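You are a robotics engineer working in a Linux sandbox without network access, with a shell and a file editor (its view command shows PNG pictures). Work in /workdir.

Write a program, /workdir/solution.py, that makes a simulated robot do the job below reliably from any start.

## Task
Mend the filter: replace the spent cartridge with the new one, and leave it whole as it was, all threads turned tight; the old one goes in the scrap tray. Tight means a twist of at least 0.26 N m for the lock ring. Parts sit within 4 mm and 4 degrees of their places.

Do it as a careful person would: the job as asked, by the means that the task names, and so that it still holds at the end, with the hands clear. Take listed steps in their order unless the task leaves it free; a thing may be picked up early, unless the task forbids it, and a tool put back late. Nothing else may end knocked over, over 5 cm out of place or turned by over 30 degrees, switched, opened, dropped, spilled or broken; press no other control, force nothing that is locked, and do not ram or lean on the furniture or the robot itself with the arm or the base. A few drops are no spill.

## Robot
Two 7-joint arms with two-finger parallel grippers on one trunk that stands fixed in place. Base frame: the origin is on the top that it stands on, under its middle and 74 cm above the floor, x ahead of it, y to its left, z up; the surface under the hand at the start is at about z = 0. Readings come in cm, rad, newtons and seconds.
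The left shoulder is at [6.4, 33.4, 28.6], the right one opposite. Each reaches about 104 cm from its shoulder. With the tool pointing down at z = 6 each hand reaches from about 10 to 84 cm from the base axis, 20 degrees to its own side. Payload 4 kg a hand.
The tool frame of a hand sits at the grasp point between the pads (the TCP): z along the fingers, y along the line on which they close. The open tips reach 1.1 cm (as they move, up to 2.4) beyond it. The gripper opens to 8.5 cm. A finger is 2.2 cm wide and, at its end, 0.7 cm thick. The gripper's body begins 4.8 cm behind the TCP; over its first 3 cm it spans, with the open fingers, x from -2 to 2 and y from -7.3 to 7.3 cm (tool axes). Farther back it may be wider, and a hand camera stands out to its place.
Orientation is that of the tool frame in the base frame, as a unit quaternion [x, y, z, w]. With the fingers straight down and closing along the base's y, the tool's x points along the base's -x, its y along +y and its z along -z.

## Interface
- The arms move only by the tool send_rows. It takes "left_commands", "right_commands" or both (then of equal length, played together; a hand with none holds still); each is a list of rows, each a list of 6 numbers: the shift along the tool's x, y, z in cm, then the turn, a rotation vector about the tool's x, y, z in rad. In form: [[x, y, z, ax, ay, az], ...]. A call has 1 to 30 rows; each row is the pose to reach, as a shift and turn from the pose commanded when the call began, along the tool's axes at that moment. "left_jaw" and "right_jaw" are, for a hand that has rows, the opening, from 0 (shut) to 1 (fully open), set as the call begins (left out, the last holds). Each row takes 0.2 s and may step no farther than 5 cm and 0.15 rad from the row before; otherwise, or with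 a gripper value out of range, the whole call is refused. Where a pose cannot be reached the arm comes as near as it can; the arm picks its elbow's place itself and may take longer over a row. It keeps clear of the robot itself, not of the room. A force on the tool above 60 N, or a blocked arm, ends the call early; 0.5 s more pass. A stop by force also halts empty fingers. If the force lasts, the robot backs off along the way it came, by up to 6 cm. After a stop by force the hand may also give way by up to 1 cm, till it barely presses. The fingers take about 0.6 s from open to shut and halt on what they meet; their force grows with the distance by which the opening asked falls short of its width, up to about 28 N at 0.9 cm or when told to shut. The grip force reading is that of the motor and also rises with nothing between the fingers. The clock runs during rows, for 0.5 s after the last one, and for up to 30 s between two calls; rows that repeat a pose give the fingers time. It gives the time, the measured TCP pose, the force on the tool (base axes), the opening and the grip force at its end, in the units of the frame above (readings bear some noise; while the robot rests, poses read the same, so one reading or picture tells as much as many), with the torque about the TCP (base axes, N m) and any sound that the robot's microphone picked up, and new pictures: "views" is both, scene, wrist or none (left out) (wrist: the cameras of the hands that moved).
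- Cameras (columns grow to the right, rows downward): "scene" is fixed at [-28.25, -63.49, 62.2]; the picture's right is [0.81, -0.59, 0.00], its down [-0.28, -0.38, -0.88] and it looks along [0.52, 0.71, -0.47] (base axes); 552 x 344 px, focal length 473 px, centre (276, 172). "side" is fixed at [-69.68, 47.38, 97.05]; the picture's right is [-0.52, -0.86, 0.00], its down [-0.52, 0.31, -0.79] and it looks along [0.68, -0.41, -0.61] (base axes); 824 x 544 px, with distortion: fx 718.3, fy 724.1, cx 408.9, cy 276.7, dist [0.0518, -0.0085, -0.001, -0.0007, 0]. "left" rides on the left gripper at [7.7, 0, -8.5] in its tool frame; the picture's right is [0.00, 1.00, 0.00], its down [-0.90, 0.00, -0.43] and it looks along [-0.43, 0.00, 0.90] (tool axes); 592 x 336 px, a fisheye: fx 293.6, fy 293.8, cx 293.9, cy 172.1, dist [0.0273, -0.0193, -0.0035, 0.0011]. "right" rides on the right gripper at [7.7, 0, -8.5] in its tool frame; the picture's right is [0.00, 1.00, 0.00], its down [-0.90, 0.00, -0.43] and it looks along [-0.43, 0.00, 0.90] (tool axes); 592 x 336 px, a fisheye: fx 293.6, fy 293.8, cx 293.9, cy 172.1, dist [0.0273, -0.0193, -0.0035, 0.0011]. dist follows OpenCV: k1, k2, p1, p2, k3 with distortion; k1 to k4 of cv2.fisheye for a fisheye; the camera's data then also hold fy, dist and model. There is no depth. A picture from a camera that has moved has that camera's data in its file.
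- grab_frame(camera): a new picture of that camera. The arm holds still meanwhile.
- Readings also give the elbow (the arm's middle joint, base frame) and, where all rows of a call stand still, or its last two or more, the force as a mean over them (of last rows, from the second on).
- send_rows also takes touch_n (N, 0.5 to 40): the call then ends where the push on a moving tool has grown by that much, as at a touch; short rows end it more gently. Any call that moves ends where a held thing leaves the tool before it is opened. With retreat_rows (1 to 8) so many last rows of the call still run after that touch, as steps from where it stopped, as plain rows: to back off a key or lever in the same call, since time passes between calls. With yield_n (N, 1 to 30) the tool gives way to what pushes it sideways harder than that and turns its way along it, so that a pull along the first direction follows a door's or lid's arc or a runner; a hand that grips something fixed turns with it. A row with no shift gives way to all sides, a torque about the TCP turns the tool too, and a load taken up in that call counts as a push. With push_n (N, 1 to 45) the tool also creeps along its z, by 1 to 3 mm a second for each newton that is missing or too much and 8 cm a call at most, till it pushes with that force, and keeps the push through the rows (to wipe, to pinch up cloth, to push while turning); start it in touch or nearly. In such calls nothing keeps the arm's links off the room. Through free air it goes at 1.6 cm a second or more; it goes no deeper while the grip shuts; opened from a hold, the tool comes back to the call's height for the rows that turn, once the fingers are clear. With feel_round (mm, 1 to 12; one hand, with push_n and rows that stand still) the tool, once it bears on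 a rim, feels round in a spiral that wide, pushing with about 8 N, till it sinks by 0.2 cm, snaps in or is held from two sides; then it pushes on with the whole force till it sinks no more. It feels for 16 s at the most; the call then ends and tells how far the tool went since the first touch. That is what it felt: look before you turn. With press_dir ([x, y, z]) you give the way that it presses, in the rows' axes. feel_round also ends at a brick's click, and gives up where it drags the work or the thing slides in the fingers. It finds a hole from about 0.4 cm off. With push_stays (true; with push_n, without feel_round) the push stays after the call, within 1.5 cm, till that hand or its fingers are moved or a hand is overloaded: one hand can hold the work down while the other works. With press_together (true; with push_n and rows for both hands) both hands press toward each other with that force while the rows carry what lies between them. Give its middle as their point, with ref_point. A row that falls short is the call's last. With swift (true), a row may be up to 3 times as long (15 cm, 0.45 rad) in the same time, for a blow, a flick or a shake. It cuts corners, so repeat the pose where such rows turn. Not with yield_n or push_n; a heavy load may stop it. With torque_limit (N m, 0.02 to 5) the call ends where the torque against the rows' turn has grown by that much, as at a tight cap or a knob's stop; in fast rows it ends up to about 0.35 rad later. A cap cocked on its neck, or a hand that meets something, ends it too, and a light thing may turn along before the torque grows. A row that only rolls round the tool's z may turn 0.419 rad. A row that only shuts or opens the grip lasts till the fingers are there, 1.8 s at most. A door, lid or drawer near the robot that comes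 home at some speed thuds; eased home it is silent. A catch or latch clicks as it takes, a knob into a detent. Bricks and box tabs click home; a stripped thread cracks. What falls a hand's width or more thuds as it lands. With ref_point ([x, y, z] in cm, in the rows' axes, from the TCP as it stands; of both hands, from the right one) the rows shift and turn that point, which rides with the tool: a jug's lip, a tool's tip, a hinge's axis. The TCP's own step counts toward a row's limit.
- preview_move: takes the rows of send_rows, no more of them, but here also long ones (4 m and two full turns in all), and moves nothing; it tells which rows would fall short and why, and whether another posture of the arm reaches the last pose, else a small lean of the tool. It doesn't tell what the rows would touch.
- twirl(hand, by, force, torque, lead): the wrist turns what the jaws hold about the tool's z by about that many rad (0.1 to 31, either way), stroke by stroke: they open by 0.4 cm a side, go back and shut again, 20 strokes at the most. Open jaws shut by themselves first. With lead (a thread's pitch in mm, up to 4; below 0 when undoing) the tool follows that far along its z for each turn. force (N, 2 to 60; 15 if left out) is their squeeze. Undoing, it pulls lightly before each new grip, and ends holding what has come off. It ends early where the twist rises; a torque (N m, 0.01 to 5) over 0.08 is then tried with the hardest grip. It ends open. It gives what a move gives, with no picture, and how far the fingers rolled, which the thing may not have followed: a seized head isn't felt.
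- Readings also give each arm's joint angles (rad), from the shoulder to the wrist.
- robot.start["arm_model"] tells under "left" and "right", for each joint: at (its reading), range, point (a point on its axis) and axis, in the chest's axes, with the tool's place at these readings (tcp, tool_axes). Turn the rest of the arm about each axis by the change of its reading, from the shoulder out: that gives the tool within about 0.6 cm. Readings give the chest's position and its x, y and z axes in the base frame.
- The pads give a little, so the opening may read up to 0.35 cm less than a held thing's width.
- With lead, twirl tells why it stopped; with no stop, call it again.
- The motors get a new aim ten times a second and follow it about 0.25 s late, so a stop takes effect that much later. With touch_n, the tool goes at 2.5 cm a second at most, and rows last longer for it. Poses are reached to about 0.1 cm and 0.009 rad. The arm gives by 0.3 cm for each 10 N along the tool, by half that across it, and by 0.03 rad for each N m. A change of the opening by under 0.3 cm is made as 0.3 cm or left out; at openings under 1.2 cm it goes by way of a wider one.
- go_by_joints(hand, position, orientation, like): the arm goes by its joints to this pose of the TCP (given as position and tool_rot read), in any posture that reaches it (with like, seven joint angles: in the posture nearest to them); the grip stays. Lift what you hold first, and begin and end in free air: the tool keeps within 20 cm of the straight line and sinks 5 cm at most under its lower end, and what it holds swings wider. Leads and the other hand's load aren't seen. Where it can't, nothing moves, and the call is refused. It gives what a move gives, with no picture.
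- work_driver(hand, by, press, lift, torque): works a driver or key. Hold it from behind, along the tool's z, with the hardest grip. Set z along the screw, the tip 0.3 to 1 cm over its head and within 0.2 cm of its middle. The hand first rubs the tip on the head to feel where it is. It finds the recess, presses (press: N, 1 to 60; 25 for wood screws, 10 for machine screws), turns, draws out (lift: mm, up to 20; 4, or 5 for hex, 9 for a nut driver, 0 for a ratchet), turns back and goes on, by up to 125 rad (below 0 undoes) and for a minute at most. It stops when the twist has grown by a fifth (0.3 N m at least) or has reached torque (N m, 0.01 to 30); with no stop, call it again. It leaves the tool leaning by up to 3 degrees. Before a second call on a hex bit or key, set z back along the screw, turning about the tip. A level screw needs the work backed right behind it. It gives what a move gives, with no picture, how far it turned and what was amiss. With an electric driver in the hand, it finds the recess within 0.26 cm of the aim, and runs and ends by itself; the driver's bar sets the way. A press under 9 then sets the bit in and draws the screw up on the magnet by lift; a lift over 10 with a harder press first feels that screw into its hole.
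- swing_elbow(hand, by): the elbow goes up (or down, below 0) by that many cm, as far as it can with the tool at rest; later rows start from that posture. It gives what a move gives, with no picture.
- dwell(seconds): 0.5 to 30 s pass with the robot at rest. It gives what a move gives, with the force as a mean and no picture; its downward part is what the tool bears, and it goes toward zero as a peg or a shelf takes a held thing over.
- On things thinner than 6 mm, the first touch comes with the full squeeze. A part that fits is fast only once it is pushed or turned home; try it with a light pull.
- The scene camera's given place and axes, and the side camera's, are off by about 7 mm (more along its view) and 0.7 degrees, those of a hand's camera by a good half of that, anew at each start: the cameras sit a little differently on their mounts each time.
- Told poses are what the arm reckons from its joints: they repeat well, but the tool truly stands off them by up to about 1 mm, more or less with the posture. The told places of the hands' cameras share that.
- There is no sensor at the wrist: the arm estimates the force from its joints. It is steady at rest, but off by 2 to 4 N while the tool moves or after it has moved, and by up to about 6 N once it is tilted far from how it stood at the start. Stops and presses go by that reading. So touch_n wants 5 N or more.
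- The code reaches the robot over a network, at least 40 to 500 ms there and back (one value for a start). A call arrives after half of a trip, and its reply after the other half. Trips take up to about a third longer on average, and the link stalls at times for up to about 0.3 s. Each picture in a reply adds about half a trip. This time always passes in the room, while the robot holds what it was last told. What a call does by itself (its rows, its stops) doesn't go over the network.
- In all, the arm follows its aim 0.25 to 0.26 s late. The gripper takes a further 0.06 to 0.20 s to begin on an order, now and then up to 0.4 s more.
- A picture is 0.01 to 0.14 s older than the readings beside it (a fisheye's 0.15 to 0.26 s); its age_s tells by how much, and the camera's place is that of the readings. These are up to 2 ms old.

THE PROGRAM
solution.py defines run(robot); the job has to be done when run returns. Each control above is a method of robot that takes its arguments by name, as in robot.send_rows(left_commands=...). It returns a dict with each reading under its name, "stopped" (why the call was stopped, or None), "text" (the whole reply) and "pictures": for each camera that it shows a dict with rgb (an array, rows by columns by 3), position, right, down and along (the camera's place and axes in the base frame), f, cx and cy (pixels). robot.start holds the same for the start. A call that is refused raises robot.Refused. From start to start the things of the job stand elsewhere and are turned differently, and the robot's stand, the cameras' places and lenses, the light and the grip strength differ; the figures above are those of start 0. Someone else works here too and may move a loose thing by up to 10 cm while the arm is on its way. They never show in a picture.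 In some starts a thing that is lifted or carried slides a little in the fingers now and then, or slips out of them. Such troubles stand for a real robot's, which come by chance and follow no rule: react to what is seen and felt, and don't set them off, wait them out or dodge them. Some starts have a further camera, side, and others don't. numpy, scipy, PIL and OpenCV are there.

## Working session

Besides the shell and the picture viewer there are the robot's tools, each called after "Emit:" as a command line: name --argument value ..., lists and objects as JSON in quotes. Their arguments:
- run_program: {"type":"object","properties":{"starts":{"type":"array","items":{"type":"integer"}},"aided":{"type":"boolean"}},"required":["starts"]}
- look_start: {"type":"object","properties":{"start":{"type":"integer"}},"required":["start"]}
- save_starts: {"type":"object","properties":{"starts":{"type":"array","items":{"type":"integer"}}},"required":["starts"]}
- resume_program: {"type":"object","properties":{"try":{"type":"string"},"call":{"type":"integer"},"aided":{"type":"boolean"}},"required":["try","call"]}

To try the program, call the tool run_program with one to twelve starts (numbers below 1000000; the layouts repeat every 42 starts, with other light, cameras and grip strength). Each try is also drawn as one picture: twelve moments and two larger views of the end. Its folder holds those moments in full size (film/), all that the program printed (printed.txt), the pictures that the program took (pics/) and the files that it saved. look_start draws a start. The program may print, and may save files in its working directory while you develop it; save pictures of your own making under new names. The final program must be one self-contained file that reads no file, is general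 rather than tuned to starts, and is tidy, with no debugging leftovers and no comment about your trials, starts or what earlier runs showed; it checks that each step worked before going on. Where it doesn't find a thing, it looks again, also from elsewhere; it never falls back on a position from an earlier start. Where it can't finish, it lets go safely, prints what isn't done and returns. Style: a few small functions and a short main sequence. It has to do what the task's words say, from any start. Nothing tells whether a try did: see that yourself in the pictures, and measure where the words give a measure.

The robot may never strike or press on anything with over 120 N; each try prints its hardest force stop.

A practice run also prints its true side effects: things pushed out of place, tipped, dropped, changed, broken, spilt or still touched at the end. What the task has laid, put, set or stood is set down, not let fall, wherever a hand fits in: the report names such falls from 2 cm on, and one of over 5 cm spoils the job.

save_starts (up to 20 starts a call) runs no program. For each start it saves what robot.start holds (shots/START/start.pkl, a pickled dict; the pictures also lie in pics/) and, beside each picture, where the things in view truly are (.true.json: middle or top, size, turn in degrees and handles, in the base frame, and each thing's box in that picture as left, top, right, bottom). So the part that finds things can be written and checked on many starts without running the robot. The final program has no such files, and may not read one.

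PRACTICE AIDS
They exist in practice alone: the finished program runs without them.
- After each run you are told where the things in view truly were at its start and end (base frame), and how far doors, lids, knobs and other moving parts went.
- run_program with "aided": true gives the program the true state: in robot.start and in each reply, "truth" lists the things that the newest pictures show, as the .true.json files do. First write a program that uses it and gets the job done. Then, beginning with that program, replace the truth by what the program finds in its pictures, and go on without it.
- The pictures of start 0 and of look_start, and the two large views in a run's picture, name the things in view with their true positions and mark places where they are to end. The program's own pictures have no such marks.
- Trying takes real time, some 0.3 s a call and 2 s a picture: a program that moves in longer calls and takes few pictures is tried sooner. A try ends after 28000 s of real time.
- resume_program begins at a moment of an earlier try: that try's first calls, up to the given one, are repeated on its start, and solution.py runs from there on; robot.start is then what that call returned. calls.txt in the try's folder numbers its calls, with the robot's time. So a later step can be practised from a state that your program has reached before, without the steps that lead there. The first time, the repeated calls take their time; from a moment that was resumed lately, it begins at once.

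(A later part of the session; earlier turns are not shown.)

```bash
cd /workdir && ls && cat mk.sh && wc -l src/*.py
```

```text
__pycache__
a1.py
core.py
data.py
dbg.py
e1.py
e2.py
ev.py
ev1.py
ev2.py
ev3.py
ev4.py
ev5.py
ev6.py
ev7.py
ev8.py
ev9.py
exp_free.py
exp_hard.py
hg.pk
hg.py
hg2.py
lib0.py
load.py
ly.py
m.png
mk.sh
mont.py
motion.py
neck.pk
neck.py
neck2.py
ov.py
pics
pl.py
res.py
res2.py
ring.py
runs
scan.py
shots
show.py
sm.py
solution.py
src
src_ctx4
src_ctx5
src_ctx6
start0
sub.py
t1.py
t2.py
tab.py
table.py
v
vision.py
x.py
#!/bin/bash
cd /workdir; cat src/[1-8]_*.py > core.py
if [ "$1" = final ]; then cp core.py solution.py; else cat core.py src/9_debug.py $1 > solution.py; fi
python -c "import ast;ast.parse(open('solution.py').read())"; rm -f log.txt
  116 src/1_head.py
  242 src/2_vision.py
   64 src/3_plan.py
  145 src/4_hand.py
  132 src/5_scene.py
  349 src/6_job.py
   91 src/9_debug.py
 1139 total
```

```bash
cd /workdir && cat src/1_head.py src/4_hand.py
```

```text
"""Replaces the cartridge of a water filter.

The lid, the sieve and the lock ring are laid aside, the spent cartridge goes into the scrap tray,
the new one goes in, and the filter is put together again with its ring turned tight.
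All things are found with the hands' cameras. Lengths are in cm, yaws and turns in degrees, leans in rad.
"""
import contextlib
import functools
import itertools
from collections import namedtuple

import cv2
import numpy as np
from scipy import ndimage
from scipy.optimize import least_squares
from scipy.signal import fftconvolve
from scipy.spatial.transform import Rotation as Rot


class Part(namedtuple('Part', 'name colour radius edge wall seat grip width period spokes band', defaults=[None] * 5)):
    """A round part; it is the same part whether upright or lying. Heights count from its underside.

    edge, wall: top and depth of its widest outline.    seat: height of its underside in the filter.
    grip, width: height of the TCP and width held.      period: turns that make no odds.
    spokes: the marks that show its turn.               band: the colour by which it is known when lying.
    """

    @property
    def lying(self):
        return self.band is not None

    def __eq__(self, other):
        return self.name == other.name

    def __hash__(self):
        return hash(self.name)


Spokes = namedtuple('Spokes', 'count height start end beside contrast')
Way = namedtuple('Way', 'part hand yaw lean width opening goal end_yaw')

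PALE, BLUE, BROWN, CYAN, DRAB = (-0.4, -0.03), (-1.22, 0.02), (0.21, -0.16), (-1.25, -0.4), (0.0, -0.07)
BODY = Part('filter', PALE, 7.4, 17.2, 0, 0)
LID = Part('lid', PALE, 7.42, 1.0, 0, 16.9, 4.3, 2.95, 360)
SIEVE = Part('sieve', PALE, 7.4, 2.0, 0.3, 15.6, 3.1, 1.76, 60, Spokes(6, 0.3, 1.8, 5.0, 0.4, 0.01))
RING = Part('lock ring', BLUE, 3.0, 1.8, 0, 12.4, 2.2, 5.9, 30)
NEW = Part('new cartridge', PALE, 2.45, 7.0, 0.3, 6.7, 9.7, 1.0, 180, Spokes(2, 8.6, -1.2, 1.2, 1.0, 0.035))
SPENT = NEW._replace(name='spent cartridge', colour=BROWN, period=30)
TOPPLED = {part: Part(part.name, part.colour, 4.5, 4.4, 0, 13.2, 2.3, 4.15, 30, band=band)
           for part, band in ((NEW, CYAN), (SPENT, DRAB))}
KNOB_TOP, TAB_LENGTH, CARTRIDGE_MIDDLE = 4.0, 3.0, 4.3
INNER_FLOOR, TRAY_FLOOR, TRAY_RIM = 12.1, 0.4, 2.5
THREAD_LENGTH, THREAD_PITCH_MM, TIGHT_NM = 0.45, 3, 0.26

ASIDE, TRAY, FILTER = 'aside', 'in the scrap tray', 'in the filter'
AHEAD, TRAVEL, HIGH = (20.0, 0.0), 30.0, 36.0
OPEN, PLAY = 8.5, 1.8
UP, UPRIGHT, DOWN = np.array([0.0, 0.0, 1.0]), (0, 0, 0), Rot.from_quat([0, 1, 0, 0])


class Trouble(Exception):
    """A step did not work."""


# ---------------------------------------------------------------- geometry

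def at(xy, z):
    return np.array([xy[0], xy[1], z], float)


def heading(degrees):
    return np.array([np.cos(np.radians(degrees)), np.sin(np.radians(degrees)), 0.0])


def wrap(angle, period=360.0):
    return (angle + period / 2) % period - period / 2


def from_place(xy, points):
    return np.hypot(points[..., 0] - xy[0], points[..., 1] - xy[1])


def level(centre, half, cell, z):
    """A square grid of points in a level plane."""
    steps = np.arange(-half, half + cell / 2, cell)
    x, y = np.meshgrid(centre[0] + steps, centre[1] + steps, indexing='ij')
    return np.stack([x, y, np.full_like(x, z)], -1)


def about_vertical(degrees):
    return Rot.from_euler('z', degrees, degrees=True)


def tilt(pose):
    """A pose holds the middle of a part's underside, the two components of its lean, and its turn."""
    return Rot.from_rotvec([pose[3], pose[4], 0])


def lean_of(axis):
    """The rotation vector that takes the vertical to this axis."""
    side = np.cross(UP, axis)
    return side * np.arctan2(np.linalg.norm(side), axis[2]) / max(np.linalg.norm(side), 1e-9)


def tool_rotation(yaw, lean):
    """Fingers down, leant by a rotation vector, then turned by yaw about the vertical."""
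    return about_vertical(yaw) * Rot.from_rotvec(lean) * DOWN


def backward(yaw, lean):
    return -tool_rotation(yaw, lean).apply(UP)


def grip_height(part, lean):
    """A leaning hand grips higher, so that its lower fingertip stays clear."""
    return part.grip + 2 * abs(lean[0]) + 0.7 * abs(lean[1])


# ---------------------------------------------------------------- one arm

class Hand:
    """One arm, moved in the base frame. Both hands share the newest readings."""

    def __init__(self, robot, name, readings):
        self.robot, self.name, self.readings = robot, name, readings
        self.side = 1 if name == 'left' else -1
        self.shoulder = np.add(readings['chest position'], readings['arm_model'][name]['point'][1])
        self.mount, self.wood = np.zeros(6), None

    def read(self, what):
        return np.array(self.readings[self.name + '_' + what], float)

    @property
    def position(self):
        return self.read('position')

    @property
    def rotation(self):
        return Rot.from_quat(self.read('tool_rot'))

    @property
    def width(self):
        return float(self.read('width'))

    @property
    def lean(self):
        return about_vertical(-self.yaw).apply(lean_of(-self.rotation.apply(UP)))

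    @property
    def yaw(self):
        """The turn about the vertical, counted on past a half turn as the wrist joint has it."""
        x = (Rot.from_rotvec(-lean_of(-self.rotation.apply(UP))) * self.rotation).apply([-1, 0, 0])
        rough = self.bearing(self.position) + self.side * (180 - np.degrees(self.read('joint angles')[6]))
        return rough + wrap(np.degrees(np.arctan2(x[1], x[0])) - rough)

    def bearing(self, points):
        return np.degrees(np.arctan2(points[..., 1] - self.shoulder[1], points[..., 0] - self.shoulder[0]))

    def wind(self, points, yaw):
        """How far the wrist joint is wound from the middle of its range at these poses."""
        return self.side * (yaw - self.bearing(points)) - 180

    def strain(self, points, yaw):
        """Zero where the arm works with ease; it grows toward the ends of its reach and of the wrist's turn."""
        stretch = np.maximum(np.abs(from_place(self.shoulder, points) - 44.5) - 18.5, 0)
        wind = np.abs(self.wind(points, yaw))
        return stretch + np.maximum(wind - 140, 0) / 15 + 99 * (wind > 165)

    def call(self, method, **options):
        try:
            self.readings.update(getattr(self.robot, method)(**options))
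        except self.robot.Refused as refusal:
            raise Trouble(f'{method} was refused: {refusal}') from None
        return self.readings['stopped']

    def look(self):
        self.call('grab_frame', camera=self.name)
        view = View(self.readings['pictures'][self.name], self.mount, self.wood)
        self.wood = view.wood
        return view

    def send(self, rows, jaw=None, **options):
        options[self.name + '_commands'] = np.array(rows, float).tolist()
        if jaw is not None:
            options[self.name + '_jaw'] = min(jaw / OPEN, 1.0)
        return self.call('send_rows', **options)

    def rows_to(self, poses):
        back = self.rotation.inv()
        return np.array([np.r_[back.apply(p[:3] - self.position), (back * tool_rotation(p[3], p[4:])).as_rotvec()]
                         for p in poses])

    def line_to(self, end, step, turn_step, start=None):
        """Poses (position, yaw, lean) in steps along a straight way."""
        start = np.r_[self.position, self.yaw, self.lean] if start is None else start
        way = end - start
        turn = np.radians(abs(way[3])) + np.linalg.norm(way[4:])
        count = int(max(np.linalg.norm(way[:3]) / step, turn / turn_step)) + 1
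        return [start + way * (i + 1) / count for i in range(count)]

    def reaches(self, poses):
        """Whether the arm could go through these poses from where it stands."""
        path = [None]
        for pose in poses:
            path += self.line_to(pose, 99, 2.0, path[-1])
        try:
            reply = self.robot.preview_move(**{self.name + '_commands': self.rows_to(path[1:]).tolist()})
        except self.robot.Refused:
            return False
        return reply['text'].startswith('every row is in reach')

    def move(self, position, yaw=None, lean=UPRIGHT, step=3.0, **options):
        """Goes straight to a pose; gives the reason if it was stopped on the way."""
        poses = self.line_to(np.r_[position, self.yaw if yaw is None else yaw, lean], step, 0.13)
        for first in range(0, len(poses), 22):
            stretch = poses[first:first + 22]
            stop = self.send(self.rows_to(stretch + stretch[-1:] * 2), **options)
            if stop or np.linalg.norm(self.position - stretch[-1][:3]) > 1.5:
                return stop or 'the pose is out of reach'
        return None

    def go(self, *pose, **options):
        stop = self.move(*pose, **options)
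        if stop:
            raise Trouble(stop)

    def grip(self, width):
        self.send([[0] * 6] * 3, width)

    def back_off(self, z):
        """Draws back along the fingers, up to this height or at least clear of the things on the table."""
        if self.position[2] < z - 0.5:
            way = backward(self.yaw, self.lean)
            stop = self.move(self.position + way * (z - self.position[2]) / max(way[2], 0.7), None, self.lean)
            if stop and self.position[2] < min(z, TRAVEL) - 3:
                raise Trouble(stop)

    def let_go(self):
        """Lowers what the fingers may hold till it rests, opens them and draws back."""
        if self.width > 0.5 and self.read('finger_force') > 10:
            self.move(at(self.position, 2), None, self.lean, step=0.5, touch_n=7)
        if self.width < OPEN - 0.5:
            self.grip(self.width + PLAY)
            self.back_off(max(TRAVEL, self.position[2] + 5))
            self.grip(OPEN)
        self.back_off(TRAVEL)

    def swing(self, position, yaw, lean=UPRIGHT):
        """Goes to a pose high above the table, with the elbow put back over the arm's line."""
        self.back_off(HIGH)
        like = [-self.side * np.radians(self.bearing(position)), 0.2, 0, 1.6, 0, 1.3,
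                -np.radians(self.wind(position, yaw))]
        stop = self.call('go_by_joints', hand=self.name, position=position.tolist(),
                         orientation=tool_rotation(yaw, lean).as_quat().tolist(), like=list(map(float, like)))
        if stop:
            raise Trouble(stop)

    def park(self):
        aside = np.array([34.0, self.side * 48, 44])
        if np.linalg.norm(self.position - aside) > 3:
            self.swing(aside, self.side * 100)
```

```bash
cd /workdir && cat src/6_job.py
```

```text
# ---------------------------------------------------------------- choosing hand, grip and place

def grips(part, turn, where):
    """Yaws at which the fingers can take the part, each with the width, the skew and the drawback of that grip."""
    if part.lying:
        return [(turn + k, part.width, 0, 0) for k in range(-720, 361, 360 if where == FILTER else 180)]
    if part in (NEW, SPENT):
        by_faces = [(turn + k + skew, part.width, skew, abs(skew) / 10)
                    for k in range(-540, 361, 180) for skew in range(-45, 46, 15)]
        return by_faces + [(turn + k, TAB_LENGTH, 0, 1) for k in range(-450, 271, 180)]
    return [(yaw, part.width, 0, 0) for yaw in range(-255, 256, 30)]


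def leans(part, pose):
    """The hand may lean away from what stands near, unless it has a thread to undo."""
    if part is RING and pose[2] > 5:
        return [UPRIGHT]
    angles = (0, 0.2, -0.2, 0.4, -0.4)
    return [(roll, pitch, 0) for roll in (angles if part.lying else [0]) for pitch in angles]


def grip_pose(way, pose):
    """Where the TCP goes, and how the hand leans, to take a part that lies so."""
    lean = about_vertical(-way.yaw).apply(tilt(pose).as_rotvec()) + way.lean
    return pose[:3] + tilt(pose).apply(UP) * grip_height(way.part, way.lean), lean


def worth(room):
    """What so much room round the hand is worth: little beyond 3 cm, and a lack of it weighs heavily."""
    return np.minimum(room, 3) + 3 * np.minimum(room - 0.5, 0)


def ways(scene, part, where):
    """Ways to bring the part there, the roomiest and easiest first."""
    pose, (goals, spare) = scene.poses[part], scene.goals(part, where)
    turn = wrap(scene.first_turns.get(part, 0) - pose[5], part.period) if where == FILTER else 0
    changes = np.array([change for change in range(-180, 181, 30) if change % part.period == 0])
    room_at_goals = functools.cache(lambda *hold: np.minimum(scene.plan.room(part, goals, *hold), spare))
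    ranked = []
    for hand, grip, lean in itertools.product(scene.hands, grips(part, pose[5], where), leans(part, pose)):
        yaw, width, skew, drawback = grip
        drawback += hand.strain(pose, yaw) + (part is RING and hand is scene.left)
        if drawback > 15 or not len(goals):
            continue
        opening, ends = width + PLAY + abs(skew) / 25, yaw - skew + turn + changes
        merit = worth(np.array([room_at_goals(round(end) % 360, lean, width + PLAY) for end in ends]))
        merit += worth(scene.plan.room(part, pose[None, :3], yaw, lean, opening)) - hand.strain(goals, ends[:, None])
        merit -= from_place(pose, goals) / 30 + abs(changes)[:, None] / 200 + abs(yaw) / 1000
        end, goal = np.unravel_index(np.argmax(merit), merit.shape)
        ranked.append((merit.max() - drawback - 12 * np.linalg.norm(lean),
                       Way(part, hand, yaw, lean, width, opening, goals[goal], ends[end])))
    return [way for merit, way in sorted(ranked, key=lambda entry: -entry[0]) if merit > -60]


def choose(scene, part, where):
    """The best way that the arm can go, or None. Its hand is left above the filter."""
    for rank, way in enumerate(ways(scene, part, where)):
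        hand, home = way.hand, at(scene.poses[BODY], HIGH)
        yaw = way.end_yaw if where == FILTER else way.yaw
        yaw -= hand.side * (hand.wind(home, yaw) - np.clip(hand.wind(home, yaw), -150, 150))
        point, lean = grip_pose(way, scene.poses[part])
        above = np.r_[point + backward(way.yaw, lean) * (TRAVEL - point[2]), way.yaw, lean]
        path = [np.r_[home, yaw, UPRIGHT], above, np.r_[point, way.yaw, lean], above]
        path += [np.r_[at(way.goal, z), way.end_yaw, way.lean] for z in (TRAVEL, way.goal[2] + part.grip)]
        if rank == 0 or hand.reaches(path):
            scene.take(hand, home, yaw)
            if hand.reaches(path):
                return way
            hand.park()
    return None


def prepare(scene, part, where):
    """The next move of the part, with its goal seen anew. It goes by way of a free spot on the table
    if no hand can bring it there at once, or if it has toppled and may lean on something."""
    may_lean = part.lying and where == FILTER and not scene.lies(part, ASIDE)
    way = (not may_lean and choose(scene, part, where)) or choose(scene, part, ASIDE)
    if way is None:
        raise Trouble(f'no hand can take the {part.name}')
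    if way.goal[2] == 0:
        return way
    if where == TRAY:
        scene.find_tray([way.hand.look()])
    else:
        scene.seek(SIEVE if part is LID else BODY, [way.hand.look()])
    goal = scene.goals(part, where)[0][0]
    if scene.busy is not way.hand or from_place(way.goal, goal) > 1.5:
        raise Trouble(f'the place for the {part.name} has moved')
    return way._replace(goal=goal)


# ---------------------------------------------------------------- moving a part

def reach_for(scene, way):
    """Comes down over the part, looking again on the way, until the fingers stand round its grip."""
    part, hand, planned = way.part, way.hand, scene.poses[way.part]
    point, lean = grip_pose(way, planned)
    hand.go(point + backward(way.yaw, lean) * max(TRAVEL - point[2], 12), way.yaw, lean, jaw=OPEN)
    for gap in (7, 0) if part.lying else (7, 3.2, 0):
        pose = scene.see(hand, part, close=gap == 0)
        turned = part.spokes and abs(wrap(pose[5] - planned[5], 360 / part.spokes.count)) > 6
        if from_place(planned, pose) > (2.5 if part.lying else 1.5) or turned:
            raise Trouble(f'the {part.name} has moved')
        point, lean = grip_pose(way, pose)
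        point += backward(way.yaw, lean) * gap
        stop = hand.move(point, way.yaw, lean, jaw=OPEN if gap == 7 else way.opening,
                         step=2 if gap else 0.5, touch_n=12 if gap else 8)
        if np.linalg.norm(hand.position - point) > (2.2 if part.lying else 0.6):
            raise Trouble(stop or f'the {part.name} is out of reach')


def holds(way):
    return abs(way.hand.width - way.width) < 0.35


def check_hold(way):
    if not holds(way):
        raise Trouble(f'the {way.part.name} is not in the fingers')


def grasp(way):
    way.hand.grip(0)
    check_hold(way)


def clearing(part, place):
    """How far a part has to rise from this place to be free of what is round it."""
    return 9.0 if part.edge > 5 and place[2] > 5 else 3.0


def pick(scene, way):
    """Takes the part, undoes its thread if it sits on one, and lifts it clear."""
    reach_for(scene, way)
    grasp(way)
    hand, pose = way.hand, scene.poses[way.part]
    if way.part is RING and from_place(scene.poses[BODY], pose) < 1 and abs(pose[2] - RING.seat) < 1:
        twirl(hand, -1, 'come off')
        grasp(way)
    hand.go(hand.position + UP * clearing(way.part, pose), None, hand.lean, step=0.5, touch_n=12)


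def hang(way):
    """The way from the held part's underside to the TCP; the part may have slid in the fingers."""
    usual = UP * grip_height(way.part, way.lean)
    expected = way.hand.position - usual
    pose, share = fit([way.hand.look()], way.part, np.r_[expected, 0, 0], (0.1, 0.1, 0.6, 0, 0))
    slid = (pose[:3] - expected) * (share > 0.4 and not way.part.lying)
    return usual - np.where(np.abs(slid) > 0.25, slid, 0)


def set_down(scene, way):
    """Carries the held part over its goal and lowers it till it touches; tells whether it came down on it."""
    part, hand, attitude = way.part, way.hand, (way.end_yaw, way.lean)
    hand.back_off(TRAVEL)
    check_hold(way)
    hand.go(at(way.goal, TRAVEL), *attitude)
    end = way.goal + hang(way)
    stop = (hand.move(end + UP * clearing(part, way.goal), *attitude, step=2, touch_n=12)
            or hand.move(end - UP * 1.2, *attitude, step=0.4, touch_n=7, yield_n=4))
    check_hold(way)
    scene.poses[part] = np.r_[way.goal + hand.position - end, 0, 0, 0]
    return stop and abs(hand.position[2] - end[2]) < (2.5 if part.lying else 1.2)


def hand_over(scene, way):
    """Turns the toppled new cartridge upright in the air, where the other hand takes it by its tab."""
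    holder, taker = way.hand, scene.other(way.hand)
    holder.back_off(HIGH)
    check_hold(way)
    holder.go(at(AHEAD, HIGH), holder.side * 180)
    holder.go(at((AHEAD[0], holder.side * -10), HIGH), holder.side * 250, (0, way.lean[1] - np.pi / 2, 0))
    place = holder.position - UP * CARTRIDGE_MIDDLE
    for yaw in (100, 190, 10):
        taker.swing(place + UP * 22, taker.side * yaw)
        pose = recognise(taker.look(), NEW, place, 3, place[2])
        if pose is None:
            continue
        scene.note(NEW, pose)
        for onward in (way for way in ways(scene, NEW, FILTER) if way.hand is taker):
            reach_for(scene, onward)
            grasp(onward)
            holder.grip(OPEN)
            holder.move(holder.position + backward(holder.yaw, holder.lean) * 10, None, holder.lean)
            scene.busy = taker
            return onward
    raise Trouble('the other hand cannot take the new cartridge')


def put_back(scene, way, source):
    """After a failed move: sets the part down where it came from, or notes where it was lost."""
    scene.other(way.hand).let_go()
    scene.other(way.hand).park()
    if not holds(way):
        scene.poses[way.part] = np.r_[way.hand.position[:2], np.zeros(4)]
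        return
    if way.goal[2] == 0:
        scene.plan.block(way.goal, 2)
    way.hand.move(at(way.hand.position, TRAVEL), None, way.hand.lean)
    set_down(scene, way._replace(goal=source, end_yaw=way.yaw))


def carry(scene, way):
    """Brings the picked part to its goal, lets go and looks at it. Gives the part as it lies there."""
    source = scene.poses[way.part][:3]
    try:
        if way.part.lying and way.goal[2] > 5:
            way = hand_over(scene, way)
        scene.other(way.hand).park()
        if not set_down(scene, way):
            raise Trouble(f'the {way.part.name} did not come down in its place')
    except Trouble:
        put_back(scene, way, source)
        raise
    scene.poses[way.part][:3] = way.goal
    way.hand.grip(way.width + PLAY)
    way.hand.back_off(way.hand.position[2] + 7)
    way.hand.grip(OPEN)
    scene.see(way.hand, way.part)
    return way.part


def transfer(scene, part, where):
    """Moves a part until it is seen to lie where it should. What fell into the filter is set in anew."""
    form = part if part in scene.poses else scene.seek(part)
    for _ in range(8):
        try:
            if where == FILTER or not scene.lies(form, where):
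                way = prepare(scene, form, where)
                pick(scene, way)
                form = carry(scene, way)
            if scene.lies(form, where):
                return
        except Trouble as trouble:
            print(f'Looking again: {trouble}')
            scene.busy.let_go()
            form = scene.seek(part)
    if not scene.lies(form, where):
        raise Trouble(f'the {part.name} could not be put {where}')


# ---------------------------------------------------------------- the thread

def twirl(hand, sense, ending, **options):
    """Runs the ring along its thread until the robot tells of this ending."""
    for _ in range(3):
        stop = hand.call('twirl', hand=hand.name, by=20 * sense, force=30, lead=THREAD_PITCH_MM * sense, **options)
        if stop and ending in stop:
            return
    raise Trouble(stop or 'the ring turns without end')


def brace(hand, body, azimuth):
    """Holds the filter down with the shut fingertips on its rim."""
    out, yaw, lean = heading(azimuth), azimuth - 90, (-0.44, 0, 0)
    tip = at(body, BODY.edge) + out * (BODY.radius - 0.2) + backward(yaw, lean) * 2.4
    hand.swing(tip + out * 14 + UP * 18, 0)
    for away, above in ((12, 14), (1.5, 4), (0, 1.5)):
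        hand.go(tip + out * away + UP * above, yaw, lean, jaw=0)
    if not hand.move(tip - UP * 1.5, yaw, lean, step=0.3, touch_n=6):
        raise Trouble('the rim of the filter was not felt')
    hand.send([[0] * 6] * 8, push_n=35, push_stays=True, press_dir=hand.rotation.inv().apply(-UP).tolist())


def unbrace(hand):
    hand.move(hand.position + UP * 4, None, hand.lean)
    hand.park()
    hand.grip(OPEN)


def stroke(way):
    """Grips the ring, turns on by 30 degrees in short steps and goes back open. Gives the mean twist."""
    hand, home, idle = way.hand, way.hand.position, way.hand.read('torque')[2]
    grasp(way)
    twists = []
    for _ in range(9):
        hand.send([[0, 0, 0, 0, 0, 0.0195 * (i + 1)] for i in range(3)])
        twists.append(hand.read('torque')[2] - idle)
    hand.grip(way.opening)
    hand.go(home, way.yaw)
    return np.mean(twists)


def screw_home(scene, way):
    """Runs the ring down, then turns it on while the other hand holds the filter. Gives the twist that it bore."""
    scene.take(way.hand, at(scene.poses[BODY], HIGH), way.yaw)
    reach_for(scene, way)
    grasp(way)
    twirl(way.hand, 1, 'rose', torque=0.15)
    way.hand.let_go()
    scene.poses[RING][2] = RING.seat
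    scene.take(way.hand, at(scene.poses[BODY], HIGH), way.yaw)
    reach_for(scene, way)
    brace(scene.other(way.hand), scene.poses[BODY], way.yaw)
    twists = [stroke(way)]
    while len(twists) < 3 and twists[-1] < 3 * TIGHT_NM:
        twists.append(stroke(way))
    return np.mean(twists[-2:])


def tighten(scene):
    """Screws the ring home until its twist is well over what is asked."""
    way = Way(RING, scene.right, 50, UPRIGHT, RING.width, RING.width + PLAY, None, None)
    for _ in range(3):
        try:
            twist = screw_home(scene, way)
        except Trouble as trouble:
            print(f'Trying again: {trouble}')
            twist = 0
        way.hand.grip(way.opening)
        unbrace(scene.left)
        way.hand.let_go()
        if twist > 1.3 * TIGHT_NM:
            return
        scene.seek(RING)
        if not scene.lies(RING, FILTER):
            transfer(scene, RING, FILTER)
    raise Trouble('the ring did not get tight')


# ---------------------------------------------------------------- the job

STEPS = [('find the things', Scene.survey),
         ('lay the lid aside', transfer, LID, ASIDE),
         ('lay the sieve aside', transfer, SIEVE, ASIDE),
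         ('undo the lock ring', transfer, RING, ASIDE),
         ('put the spent cartridge in the tray', transfer, SPENT, TRAY),
         ('put the new cartridge in', transfer, NEW, FILTER),
         ('put the lock ring on', transfer, RING, FILTER),
         ('turn the lock ring tight', tighten),
         ('put the sieve back', transfer, SIEVE, FILTER),
         ('put the lid back', transfer, LID, FILTER)]


def run(robot):
    scene = Scene(robot)
    for done, (_, step, *arguments) in enumerate(STEPS):
        try:
            step(scene, *arguments)
        except Trouble as trouble:
            print(f'Stopped: {trouble}. Not done:', '; '.join(what for what, *_ in STEPS[done:]))
            break
    else:
        print('The filter is mended.')
    for hand in (scene.busy, scene.other(scene.busy)):
        with contextlib.suppress(Trouble):
            hand.let_go()
            hand.park()
```

```bash
cd /workdir && cat src/5_scene.py src/3_plan.py src/9_debug.py; cat sm.py
```

```text
# ---------------------------------------------------------------- knowing where things are

class Scene:
    """The two hands, and what their pictures have told of the things."""

    def __init__(self, robot):
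        readings = dict(robot.start)
        self.right, self.left = self.hands = [Hand(robot, name, readings) for name in ('right', 'left')]
        self.busy, self.plan, self.tray = self.right, None, None
        self.poses, self.first_turns = {}, {}
        self.winds = itertools.cycle((-70, 20, 100))

    def other(self, hand):
        return self.left if hand is self.right else self.right

    def take(self, hand, position, yaw, lean=UPRIGHT):
        """Brings one hand over the table and the other out of its way."""
        self.other(hand).park()
        self.busy = hand
        hand.swing(position, yaw, lean)

    def views_of(self, place, hands=None):
        """Pictures of a place from above, each from somewhere else."""
        hands = hands or [self.busy, self.other(self.busy)]
        for wind, hand in ((wind, hand) for wind in itertools.islice(self.winds, 3) for hand in hands):
            bearing = hand.bearing(place)
            above = at(hand.shoulder + heading(bearing) * np.clip(from_place(hand.shoulder, place), 30, 52), HIGH)
            try:
                self.take(hand, above, bearing + hand.side * (wind + 180))
            except Trouble:
                continue
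            yield hand.look()

    def calibrate(self, hand):
        """Looks over this hand's half of the table, and sets its camera right on the outline of the lid."""
        self.take(hand, np.array([AHEAD[0], hand.side * 17, 42]), 0, (0, 0.44, 0))
        overview = hand.look()
        for view in itertools.chain([overview], self.views_of(at(AHEAD, 0), [hand])):
            lid = recognise(view, LID, AHEAD, 25, LID.seat)
            if lid is None:
                continue
            self.take(hand, at(lid, HIGH), hand.side * 10)
            views = [hand.look()]
            for z, yaw in ((25, 10), (25, 100), (25, 190), (HIGH, 190)):
                hand.go(at(lid, z), hand.side * yaw)
                views.append(hand.look())
            found, share = fit(views, LID, np.r_[at(lid, LID.seat), np.zeros(8)],
                               (2, 2, 0, 0, 0, 0.4, 0.4, 0.8, 0.01, 0.01, 0.01), (1.5, 1, 0.5, 0.25, 0.15))
            if share > 0.7:
                hand.mount = found[5:]
                overview.set_mount(hand.mount)
                self.note(LID, np.r_[found[:5], 0])
                return overview
        raise Trouble('the filter was not found')

    def survey(self):
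        overviews = [self.calibrate(hand) for hand in self.hands]
        self.find_tray(overviews)
        self.seek(NEW, overviews)
        self.plan = Plan(overviews, self.hands, self.poses)

    def note(self, part, pose):
        """A seated part also tells where the filter is, and how that part is to be turned in the end."""
        self.poses[part] = pose
        if abs(pose[2] - part.seat) < 0.3 and not part.lying:
            self.poses[BODY] = np.r_[pose[:2], np.zeros(4)]
            self.first_turns.setdefault(NEW if part is SPENT else part, pose[5])

    def find_tray(self, views=()):
        near = self.poses[BODY] if self.tray is None else self.tray
        for view in itertools.chain(views, self.views_of(near)):
            tray = locate_tray(view, near)
            if tray is not None:
                self.tray = tray
                return
        raise Trouble('the scrap tray was not found')

    def regions(self, part):
        """Where a part may be (place, radius, height), the likeliest first."""
        body = self.poses[BODY]
        if part not in self.poses:
            return [(body, 36, 0)] if part is NEW else [(body, 12, part.seat)]
        last = self.poses[part]
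        if part is BODY:
            return [(last, 20, 0)]
        heights = (part.seat, part.seat + 1.5, BODY.edge) + (INNER_FLOOR,) * (part.radius < 5)
        in_filter = [(body, 6, z) for z in heights if from_place(body, last) < BODY.radius + part.radius + 3]
        if part.lying:
            return [(last, 24, 0)] + in_filter[:1]
        return [(last, 12, last[2])] + in_filter + [(last, 24, 0), (last, 24, 1.5)]

    def seek(self, part, views=()):
        """Looks for a part in these views, and then from elsewhere. Gives it as it is found: upright or lying."""
        body = self.poses[BODY]
        forms = [part, TOPPLED[part]] if part in TOPPLED and part in self.poses else [part]
        for view in itertools.chain(views, self.views_of(self.poses.get(part, body))):
            for form, region in ((form, region) for form in forms for region in self.regions(form)):
                pose = recognise(view, form, *region)
                if pose is not None and (pose[2] > form.seat - 0.6 or from_place(body, pose) > BODY.radius):
                    self.note(form, pose)
                    return form
        raise Trouble(f'the {part.name} was not found')

    def see(self, hand, part, close=False):
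        """Takes the part's pose anew from where the hand stands. From close by, the fingers hide its turn."""
        before = self.poses[part]
        pose = locate(hand.look(), part, before, 3, before[2])
        if pose is None:
            raise Trouble(f'the {part.name} is not where it was')
        if close or np.isnan(pose[5]):
            pose[5] = before[5]
        self.note(part, pose)
        return pose

    def goals(self, part, where):
        """The places for the part's underside, and how much is to spare round each."""
        if where == ASIDE:
            return self.plan.spots(part)
        seat = at(self.poses[BODY], TRAVEL - 5 if part.lying else part.seat + THREAD_LENGTH * (part is RING))
        return np.array([self.tray if where == TRAY else seat]), np.array([np.inf])

    def lies(self, part, where):
        """Whether the part was last seen to lie properly there."""
        pose = self.poses[part]
        if where == ASIDE:
            return pose[2] < 0.3 and self.plan.distance(pose[None, :3], part)[0] > part.radius - 1
        if where == TRAY:
            return pose[2] < 1 and from_place(self.tray, pose) < (2.5 if part.lying else 4)
        seat = self.goals(part, FILTER)[0][0]
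        return from_place(seat, pose) < 0.35 and abs(pose[2] - seat[2]) < 0.5 and tilt(pose).magnitude() < 0.05


# ---------------------------------------------------------------- room on the table

CELL, LAYERS = 0.5, (0, 5, 12)
TABLE = level((15, 0), 42, CELL, 0)


def clearance(bare):
    """How far each cell of the table lies within a large bare area."""
    labels, _ = ndimage.label(ndimage.binary_closing(bare, np.ones((2, 2))))
    large = (np.bincount(labels.ravel()) * CELL ** 2 > 300)[labels] & (labels > 0)
    return (ndimage.distance_transform_edt(large) - ndimage.distance_transform_edt(~large)) * CELL


def hand_shape(opening):
    """Points on the outside of a hand in its tool frame: fingertips, knuckles, camera and wrist."""
    half = [(x, opening / 2 + 0.7, 1.5) for x in (1.1, -1.1)]
    half += [(x, y, -4.5) for x in (2, -2) for y in (0, opening / 2 + 3)]
    half += [(0, 7.3, -6.5), (9.8, 0, -6.5), (8.5, 2.5, -6.5)]
    half += [(x, y, z) for x, y in ((4.6, 4.6), (0, 7.3), (-4.6, 4.6), (-6.3, 0)) for z in (-8.5, -16)]
    return np.array(sorted({(x, y * side, z) for x, y, z in half for side in (1, -1)}))


class Plan:
    """The table from above: how far it is to the nearest thing that reaches up to each of three heights.
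    The parts count by their known poses, all else by where two pictures show no table."""

    def __init__(self, views, hands, poses):
        self.poses = poses
        bare = np.where(TABLE[..., 1] < 0, *(is_wood(view.sample(TABLE)) for view in views))
        layers = [clearance(bare)]
        for part in (BODY, NEW):
            bare |= from_place(poses[part], TABLE) < part.radius + 3
        for z in LAYERS[1:]:
            behind = np.array([view.sample(TABLE + UP * z) for view in views])
            bare |= (is_wood(behind) | is_red(behind)).any(0)
            layers.append(clearance(bare))
        self.free = np.array(layers)
        self.block((0, 0), 7.0)
        for hand in hands:
            self.block(hand.shoulder, 9.5)

    def block(self, xy, radius):
        self.free = np.minimum(self.free, from_place(xy, TABLE) - radius)

    def distance(self, points, but):
        """How far it is from each point to the nearest thing at its height, other than this part."""
        x, y, z = np.moveaxis(points - TABLE[0, 0], -1, 0)
        gaps = [np.where(z < pose[2] + part.edge + 0.7, from_place(pose, points) - part.radius, np.inf)
                for part, pose in self.poses.items() if part.name != but.name]
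        cells = [np.digitize(z, LAYERS[1:]), x / CELL, y / CELL]
        return np.min(gaps + [ndimage.map_coordinates(self.free, cells, order=1, cval=-9)], 0)

    def spots(self, part):
        """Where the part could be laid, and how much is to spare round it."""
        points = TABLE[::2, ::2].reshape(-1, 3)
        spare = self.distance(points, part) - max(part.radius, 4.5)
        return points[spare > 0.5], spare[spare > 0.5]

    def room(self, part, places, yaw, lean, opening):
        """How far the hand stays from other things when it holds the part at these places."""
        shape = tool_rotation(yaw, lean).apply(hand_shape(opening)) + UP * grip_height(part, lean)
        return np.where(places[:, 2] > 5, np.inf, self.distance(places[:, None] + shape, part).min(1))

# ---------------------------------------------------------------- development logging
import pickle, sys, time, re, os
np.set_printoptions(precision=2, suppress=True, linewidth=200)
_TRUE = {'lid': ('filter lid', 2.0), 'sieve': ('grit sieve', 1.0), 'lock ring': ('lock ring', 0.9), 'new cartridge': ('new cartridge', 4.3), 'spent cartridge': ('spent cartridge', 4.3), 'filter': ('water filter', 8.6)}
_D = {'n': 0, 'T': {}, 'log': open('log.txt', 'w'), 'rd': None}
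def _log(*a): print('%6.1f' % _D['rd']['time'], *a, file=_D['log'], flush=True)
def _true(part):
    n, half = _TRUE[part.name]; t = _D['T'].get(n)
    if not t: return None
    c = np.array(t['centre']) - UP * (2.2 if part.lying else half)
    if part is BODY: c = c + heading(t['yaw'] + 90) * 1.5
    return c, t
_call = Hand.call
def _c(self, method, **o):
    _D['rd'] = self.readings
    s = _call(self, method, **o)
    if s or method == 'twirl': _log('  stop', method, self.name, self.position, 'w', self.width, (s or '')[:90], self.readings.get('fingers rolled') if method == 'twirl' else '')
    return s
Hand.call = _c
_look = Hand.look
def _l(self):
    v = _look(self); _D['n'] += 1
    pic = dict(v.picture); rgb = pic.pop('rgb'); truth = self.readings.get('truth') or []
    _D['T'] = {t['name']: t for t in truth}
    f = sys._getframe(1); tag = f.f_code.co_name; part = f.f_locals.get('part') or getattr(f.f_locals.get('way'), 'part', None)
    name = 'v%03d_%s_%s_%s' % (_D['n'], self.name, tag.replace('_', ''), part.name[:3] if part else 'x')
    pickle.dump({'pic': pic, 'png': cv2.imencode('.png', rgb)[1], 'p': self.position, 'q': self.rotation.as_quat(), 'yaw': self.yaw, 'truth': truth, 'w': self.width, 'hand': self.name, 'mount': self.mount, 'wood': self.wood}, open(name + '.pkl', 'wb'))
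    return v
Hand.look = _l
_let = Hand.let_go
def _lg(self):
    if self.width > 0.5 and self.read('finger_force') > 3: _log('  LETGO', self.name, self.position, 'w', self.width, 'force', self.read('finger_force'))
    _let(self)
Hand.let_go = _lg
_note = Scene.note
def _n(self, part, pose):
    _note(self, part, pose); t = _true(part)
    _log('  v%03d' % _D['n'], part.name[:3] + ('-lying' if part.lying else ''), pose[:3], 'tilt %.0f turn %.0f' % (np.degrees(tilt(pose).magnitude()), pose[5]), *(('err', pose[:3] - t[0], 'tilt', t[1]['tilt'], 'yaw', t[1]['yaw'], 'BAD' * int(np.linalg.norm(pose[:3] - t[0]) > 0.5)) if t else ()))
Scene.note = _n
_reaches = Hand.reaches
def _r(self, poses):
    _D['pv'] = _D.get('pv', 0) + 1
    return _reaches(self, poses)
Hand.reaches = _r
_choose = choose
def choose(scene, part, where):
    _D['pv'] = 0; w = _choose(scene, part, where)
    if w:
        room = min(scene.plan.room(part, scene.poses[part][None, :3], w.yaw, w.lean, w.opening)[0], scene.plan.room(part, w.goal[None], w.end_yaw, w.lean, w.opening)[0])
        _log('WAY', part.name, where, w.hand.name, 'yaw', w.yaw, w.end_yaw, 'pitch', '0' if not any(w.lean) else '%g,%g' % w.lean[:2], 'w', w.width, 'goal', w.goal, 'room %.1f' % room, 'previews', _D['pv'])
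    else: _log('NOWAY', part.name, where, _D['pv'])
    return w
_hang = hang
def hang(way):
    h = _hang(way); t = _true(way.part); g = UP * grip_height(way.part, way.lean)
    _log('  hang', way.part.name[:3], 'used', (g - h).round(2) + 0., *(('true', t[0] - way.hand.position + g, t[1]['tilt']) if t else ()))
    return h
_stroke = stroke
def stroke(way):
    t = _stroke(way); _log('TWISTS %.2f' % t); return t
# emulated slips (practice only): DROPS = [(part name, goal kind, segment, fraction)]
DROPS = []
_move = Hand.move
def _m(self, position, yaw=None, lean=UPRIGHT, step=3.0, **options):
    f = sys._getframe(1); names = []; part = way = None
    while f:
        names.append(f.f_code.co_name)
        if f.f_code.co_name in ('pick', 'set_down') and part is None: way = f.f_locals['way']; part = way.part; top = f.f_code.co_name
        f = f.f_back
    if DROPS and part is not None and 'reach_for' not in names:
        if top == 'pick': _D['seg'] = 0
        else: _D['seg'] = _D.get('seg', 0) + 1
        name, to_filter, seg, frac = DROPS[0]
        if part.name.startswith(name) and (way.goal[2] > 5) == to_filter and seg == _D['seg']:
            DROPS.pop(0); y0 = self.yaw; l0 = self.lean
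            p = self.position + (position - self.position) * frac
            self.go(p, y0 + ((y0 if yaw is None else yaw) - y0) * frac, l0)
            d = (position - p); d = d / max(np.linalg.norm(d), 1e-6) * min(np.linalg.norm(d), 6)
            self.send(self.rows_to([np.r_[p + d * k / 3, self.yaw, l0] for k in (1, 2, 3)]), self.width + 1.0)
            self.grip(0); _log('  DROPPED', part.name, p)
            return 'the held thing left the tool (emulated)'
    return _move(self, position, yaw, lean, step, **options)
Hand.move = _m
_init = Scene.__init__
PLANS = {}
def _i(self, robot):
    _init(self, robot)
    key = int(re.findall(r'start(\d+)', os.getcwd())[-1]) if re.findall(r'start(\d+)', os.getcwd()) else None
    DROPS.extend(PLANS.get(key, PLANS.get('all', [])))
Scene.__init__ = _i
import sys,glob,re,os; from load import *
for run in sorted(r for a in sys.argv[1:] for r in glob.glob(f'runs/{a}*')):
    L=open(run+'/log.txt').read().split('\n') if os.path.exists(run+'/log.txt') else []
    print('==',run[5:],L[-2][:6] if len(L)>1 else '')
    w=[]
    for l in L:
        if ' WAY ' in l:
            m=re.search(r'WAY (\w+).* (left|right) yaw (\S+) (\S+) pitch (\S+) w (\S+) goal \[(.*?)\] room (\S+) previews (\d+)',l)
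            g=[round(float(x)) for x in m[7].split()]
            w.append('%s:%s%.0f%s%s r%s%s'%(m[1][:3],m[2][0],float(m[3]),'' if m[5]=='0' else 'p'+m[5],'@%d,%d'%tuple(g[:2]) if g[2]==0 and 'aside' in l else '',m[8],'' if m[9]=='1' else ' n'+m[9]))
        elif 'BAD' in l or 'NOWAY' in l or ('stop' in l and 'as much as was asked' not in l and 'twirl' not in l) or (' hang ' in l and not re.search(r'used \[[-0. ]*\]',l) and 'used [0.   0.   0.14]' not in l): print('  ',re.sub(r' +',' ',l)[:150])
        elif 'TWISTS' in l: print('  ',re.sub(r' +',' ',l)[:200])
    print('  ',' | '.join(w))
    last=None; out=[]
    for f in sorted(glob.glob(f'{run}/v*.pkl')):
        d=pickle.load(open(f,'rb')); T={t['name']:t for t in d['truth'] or []}
        if 'lock ring' in T and 'water filter' in T and abs(T['lock ring']['centre'][2]-13.3)<0.15:
            k=(round((T['lock ring']['yaw']-T['water filter']['yaw']+90)%180-90),round(T['water filter']['yaw']))
            if k!=last: out.append(k)
            last=k
    print('   ring/body',out)
```

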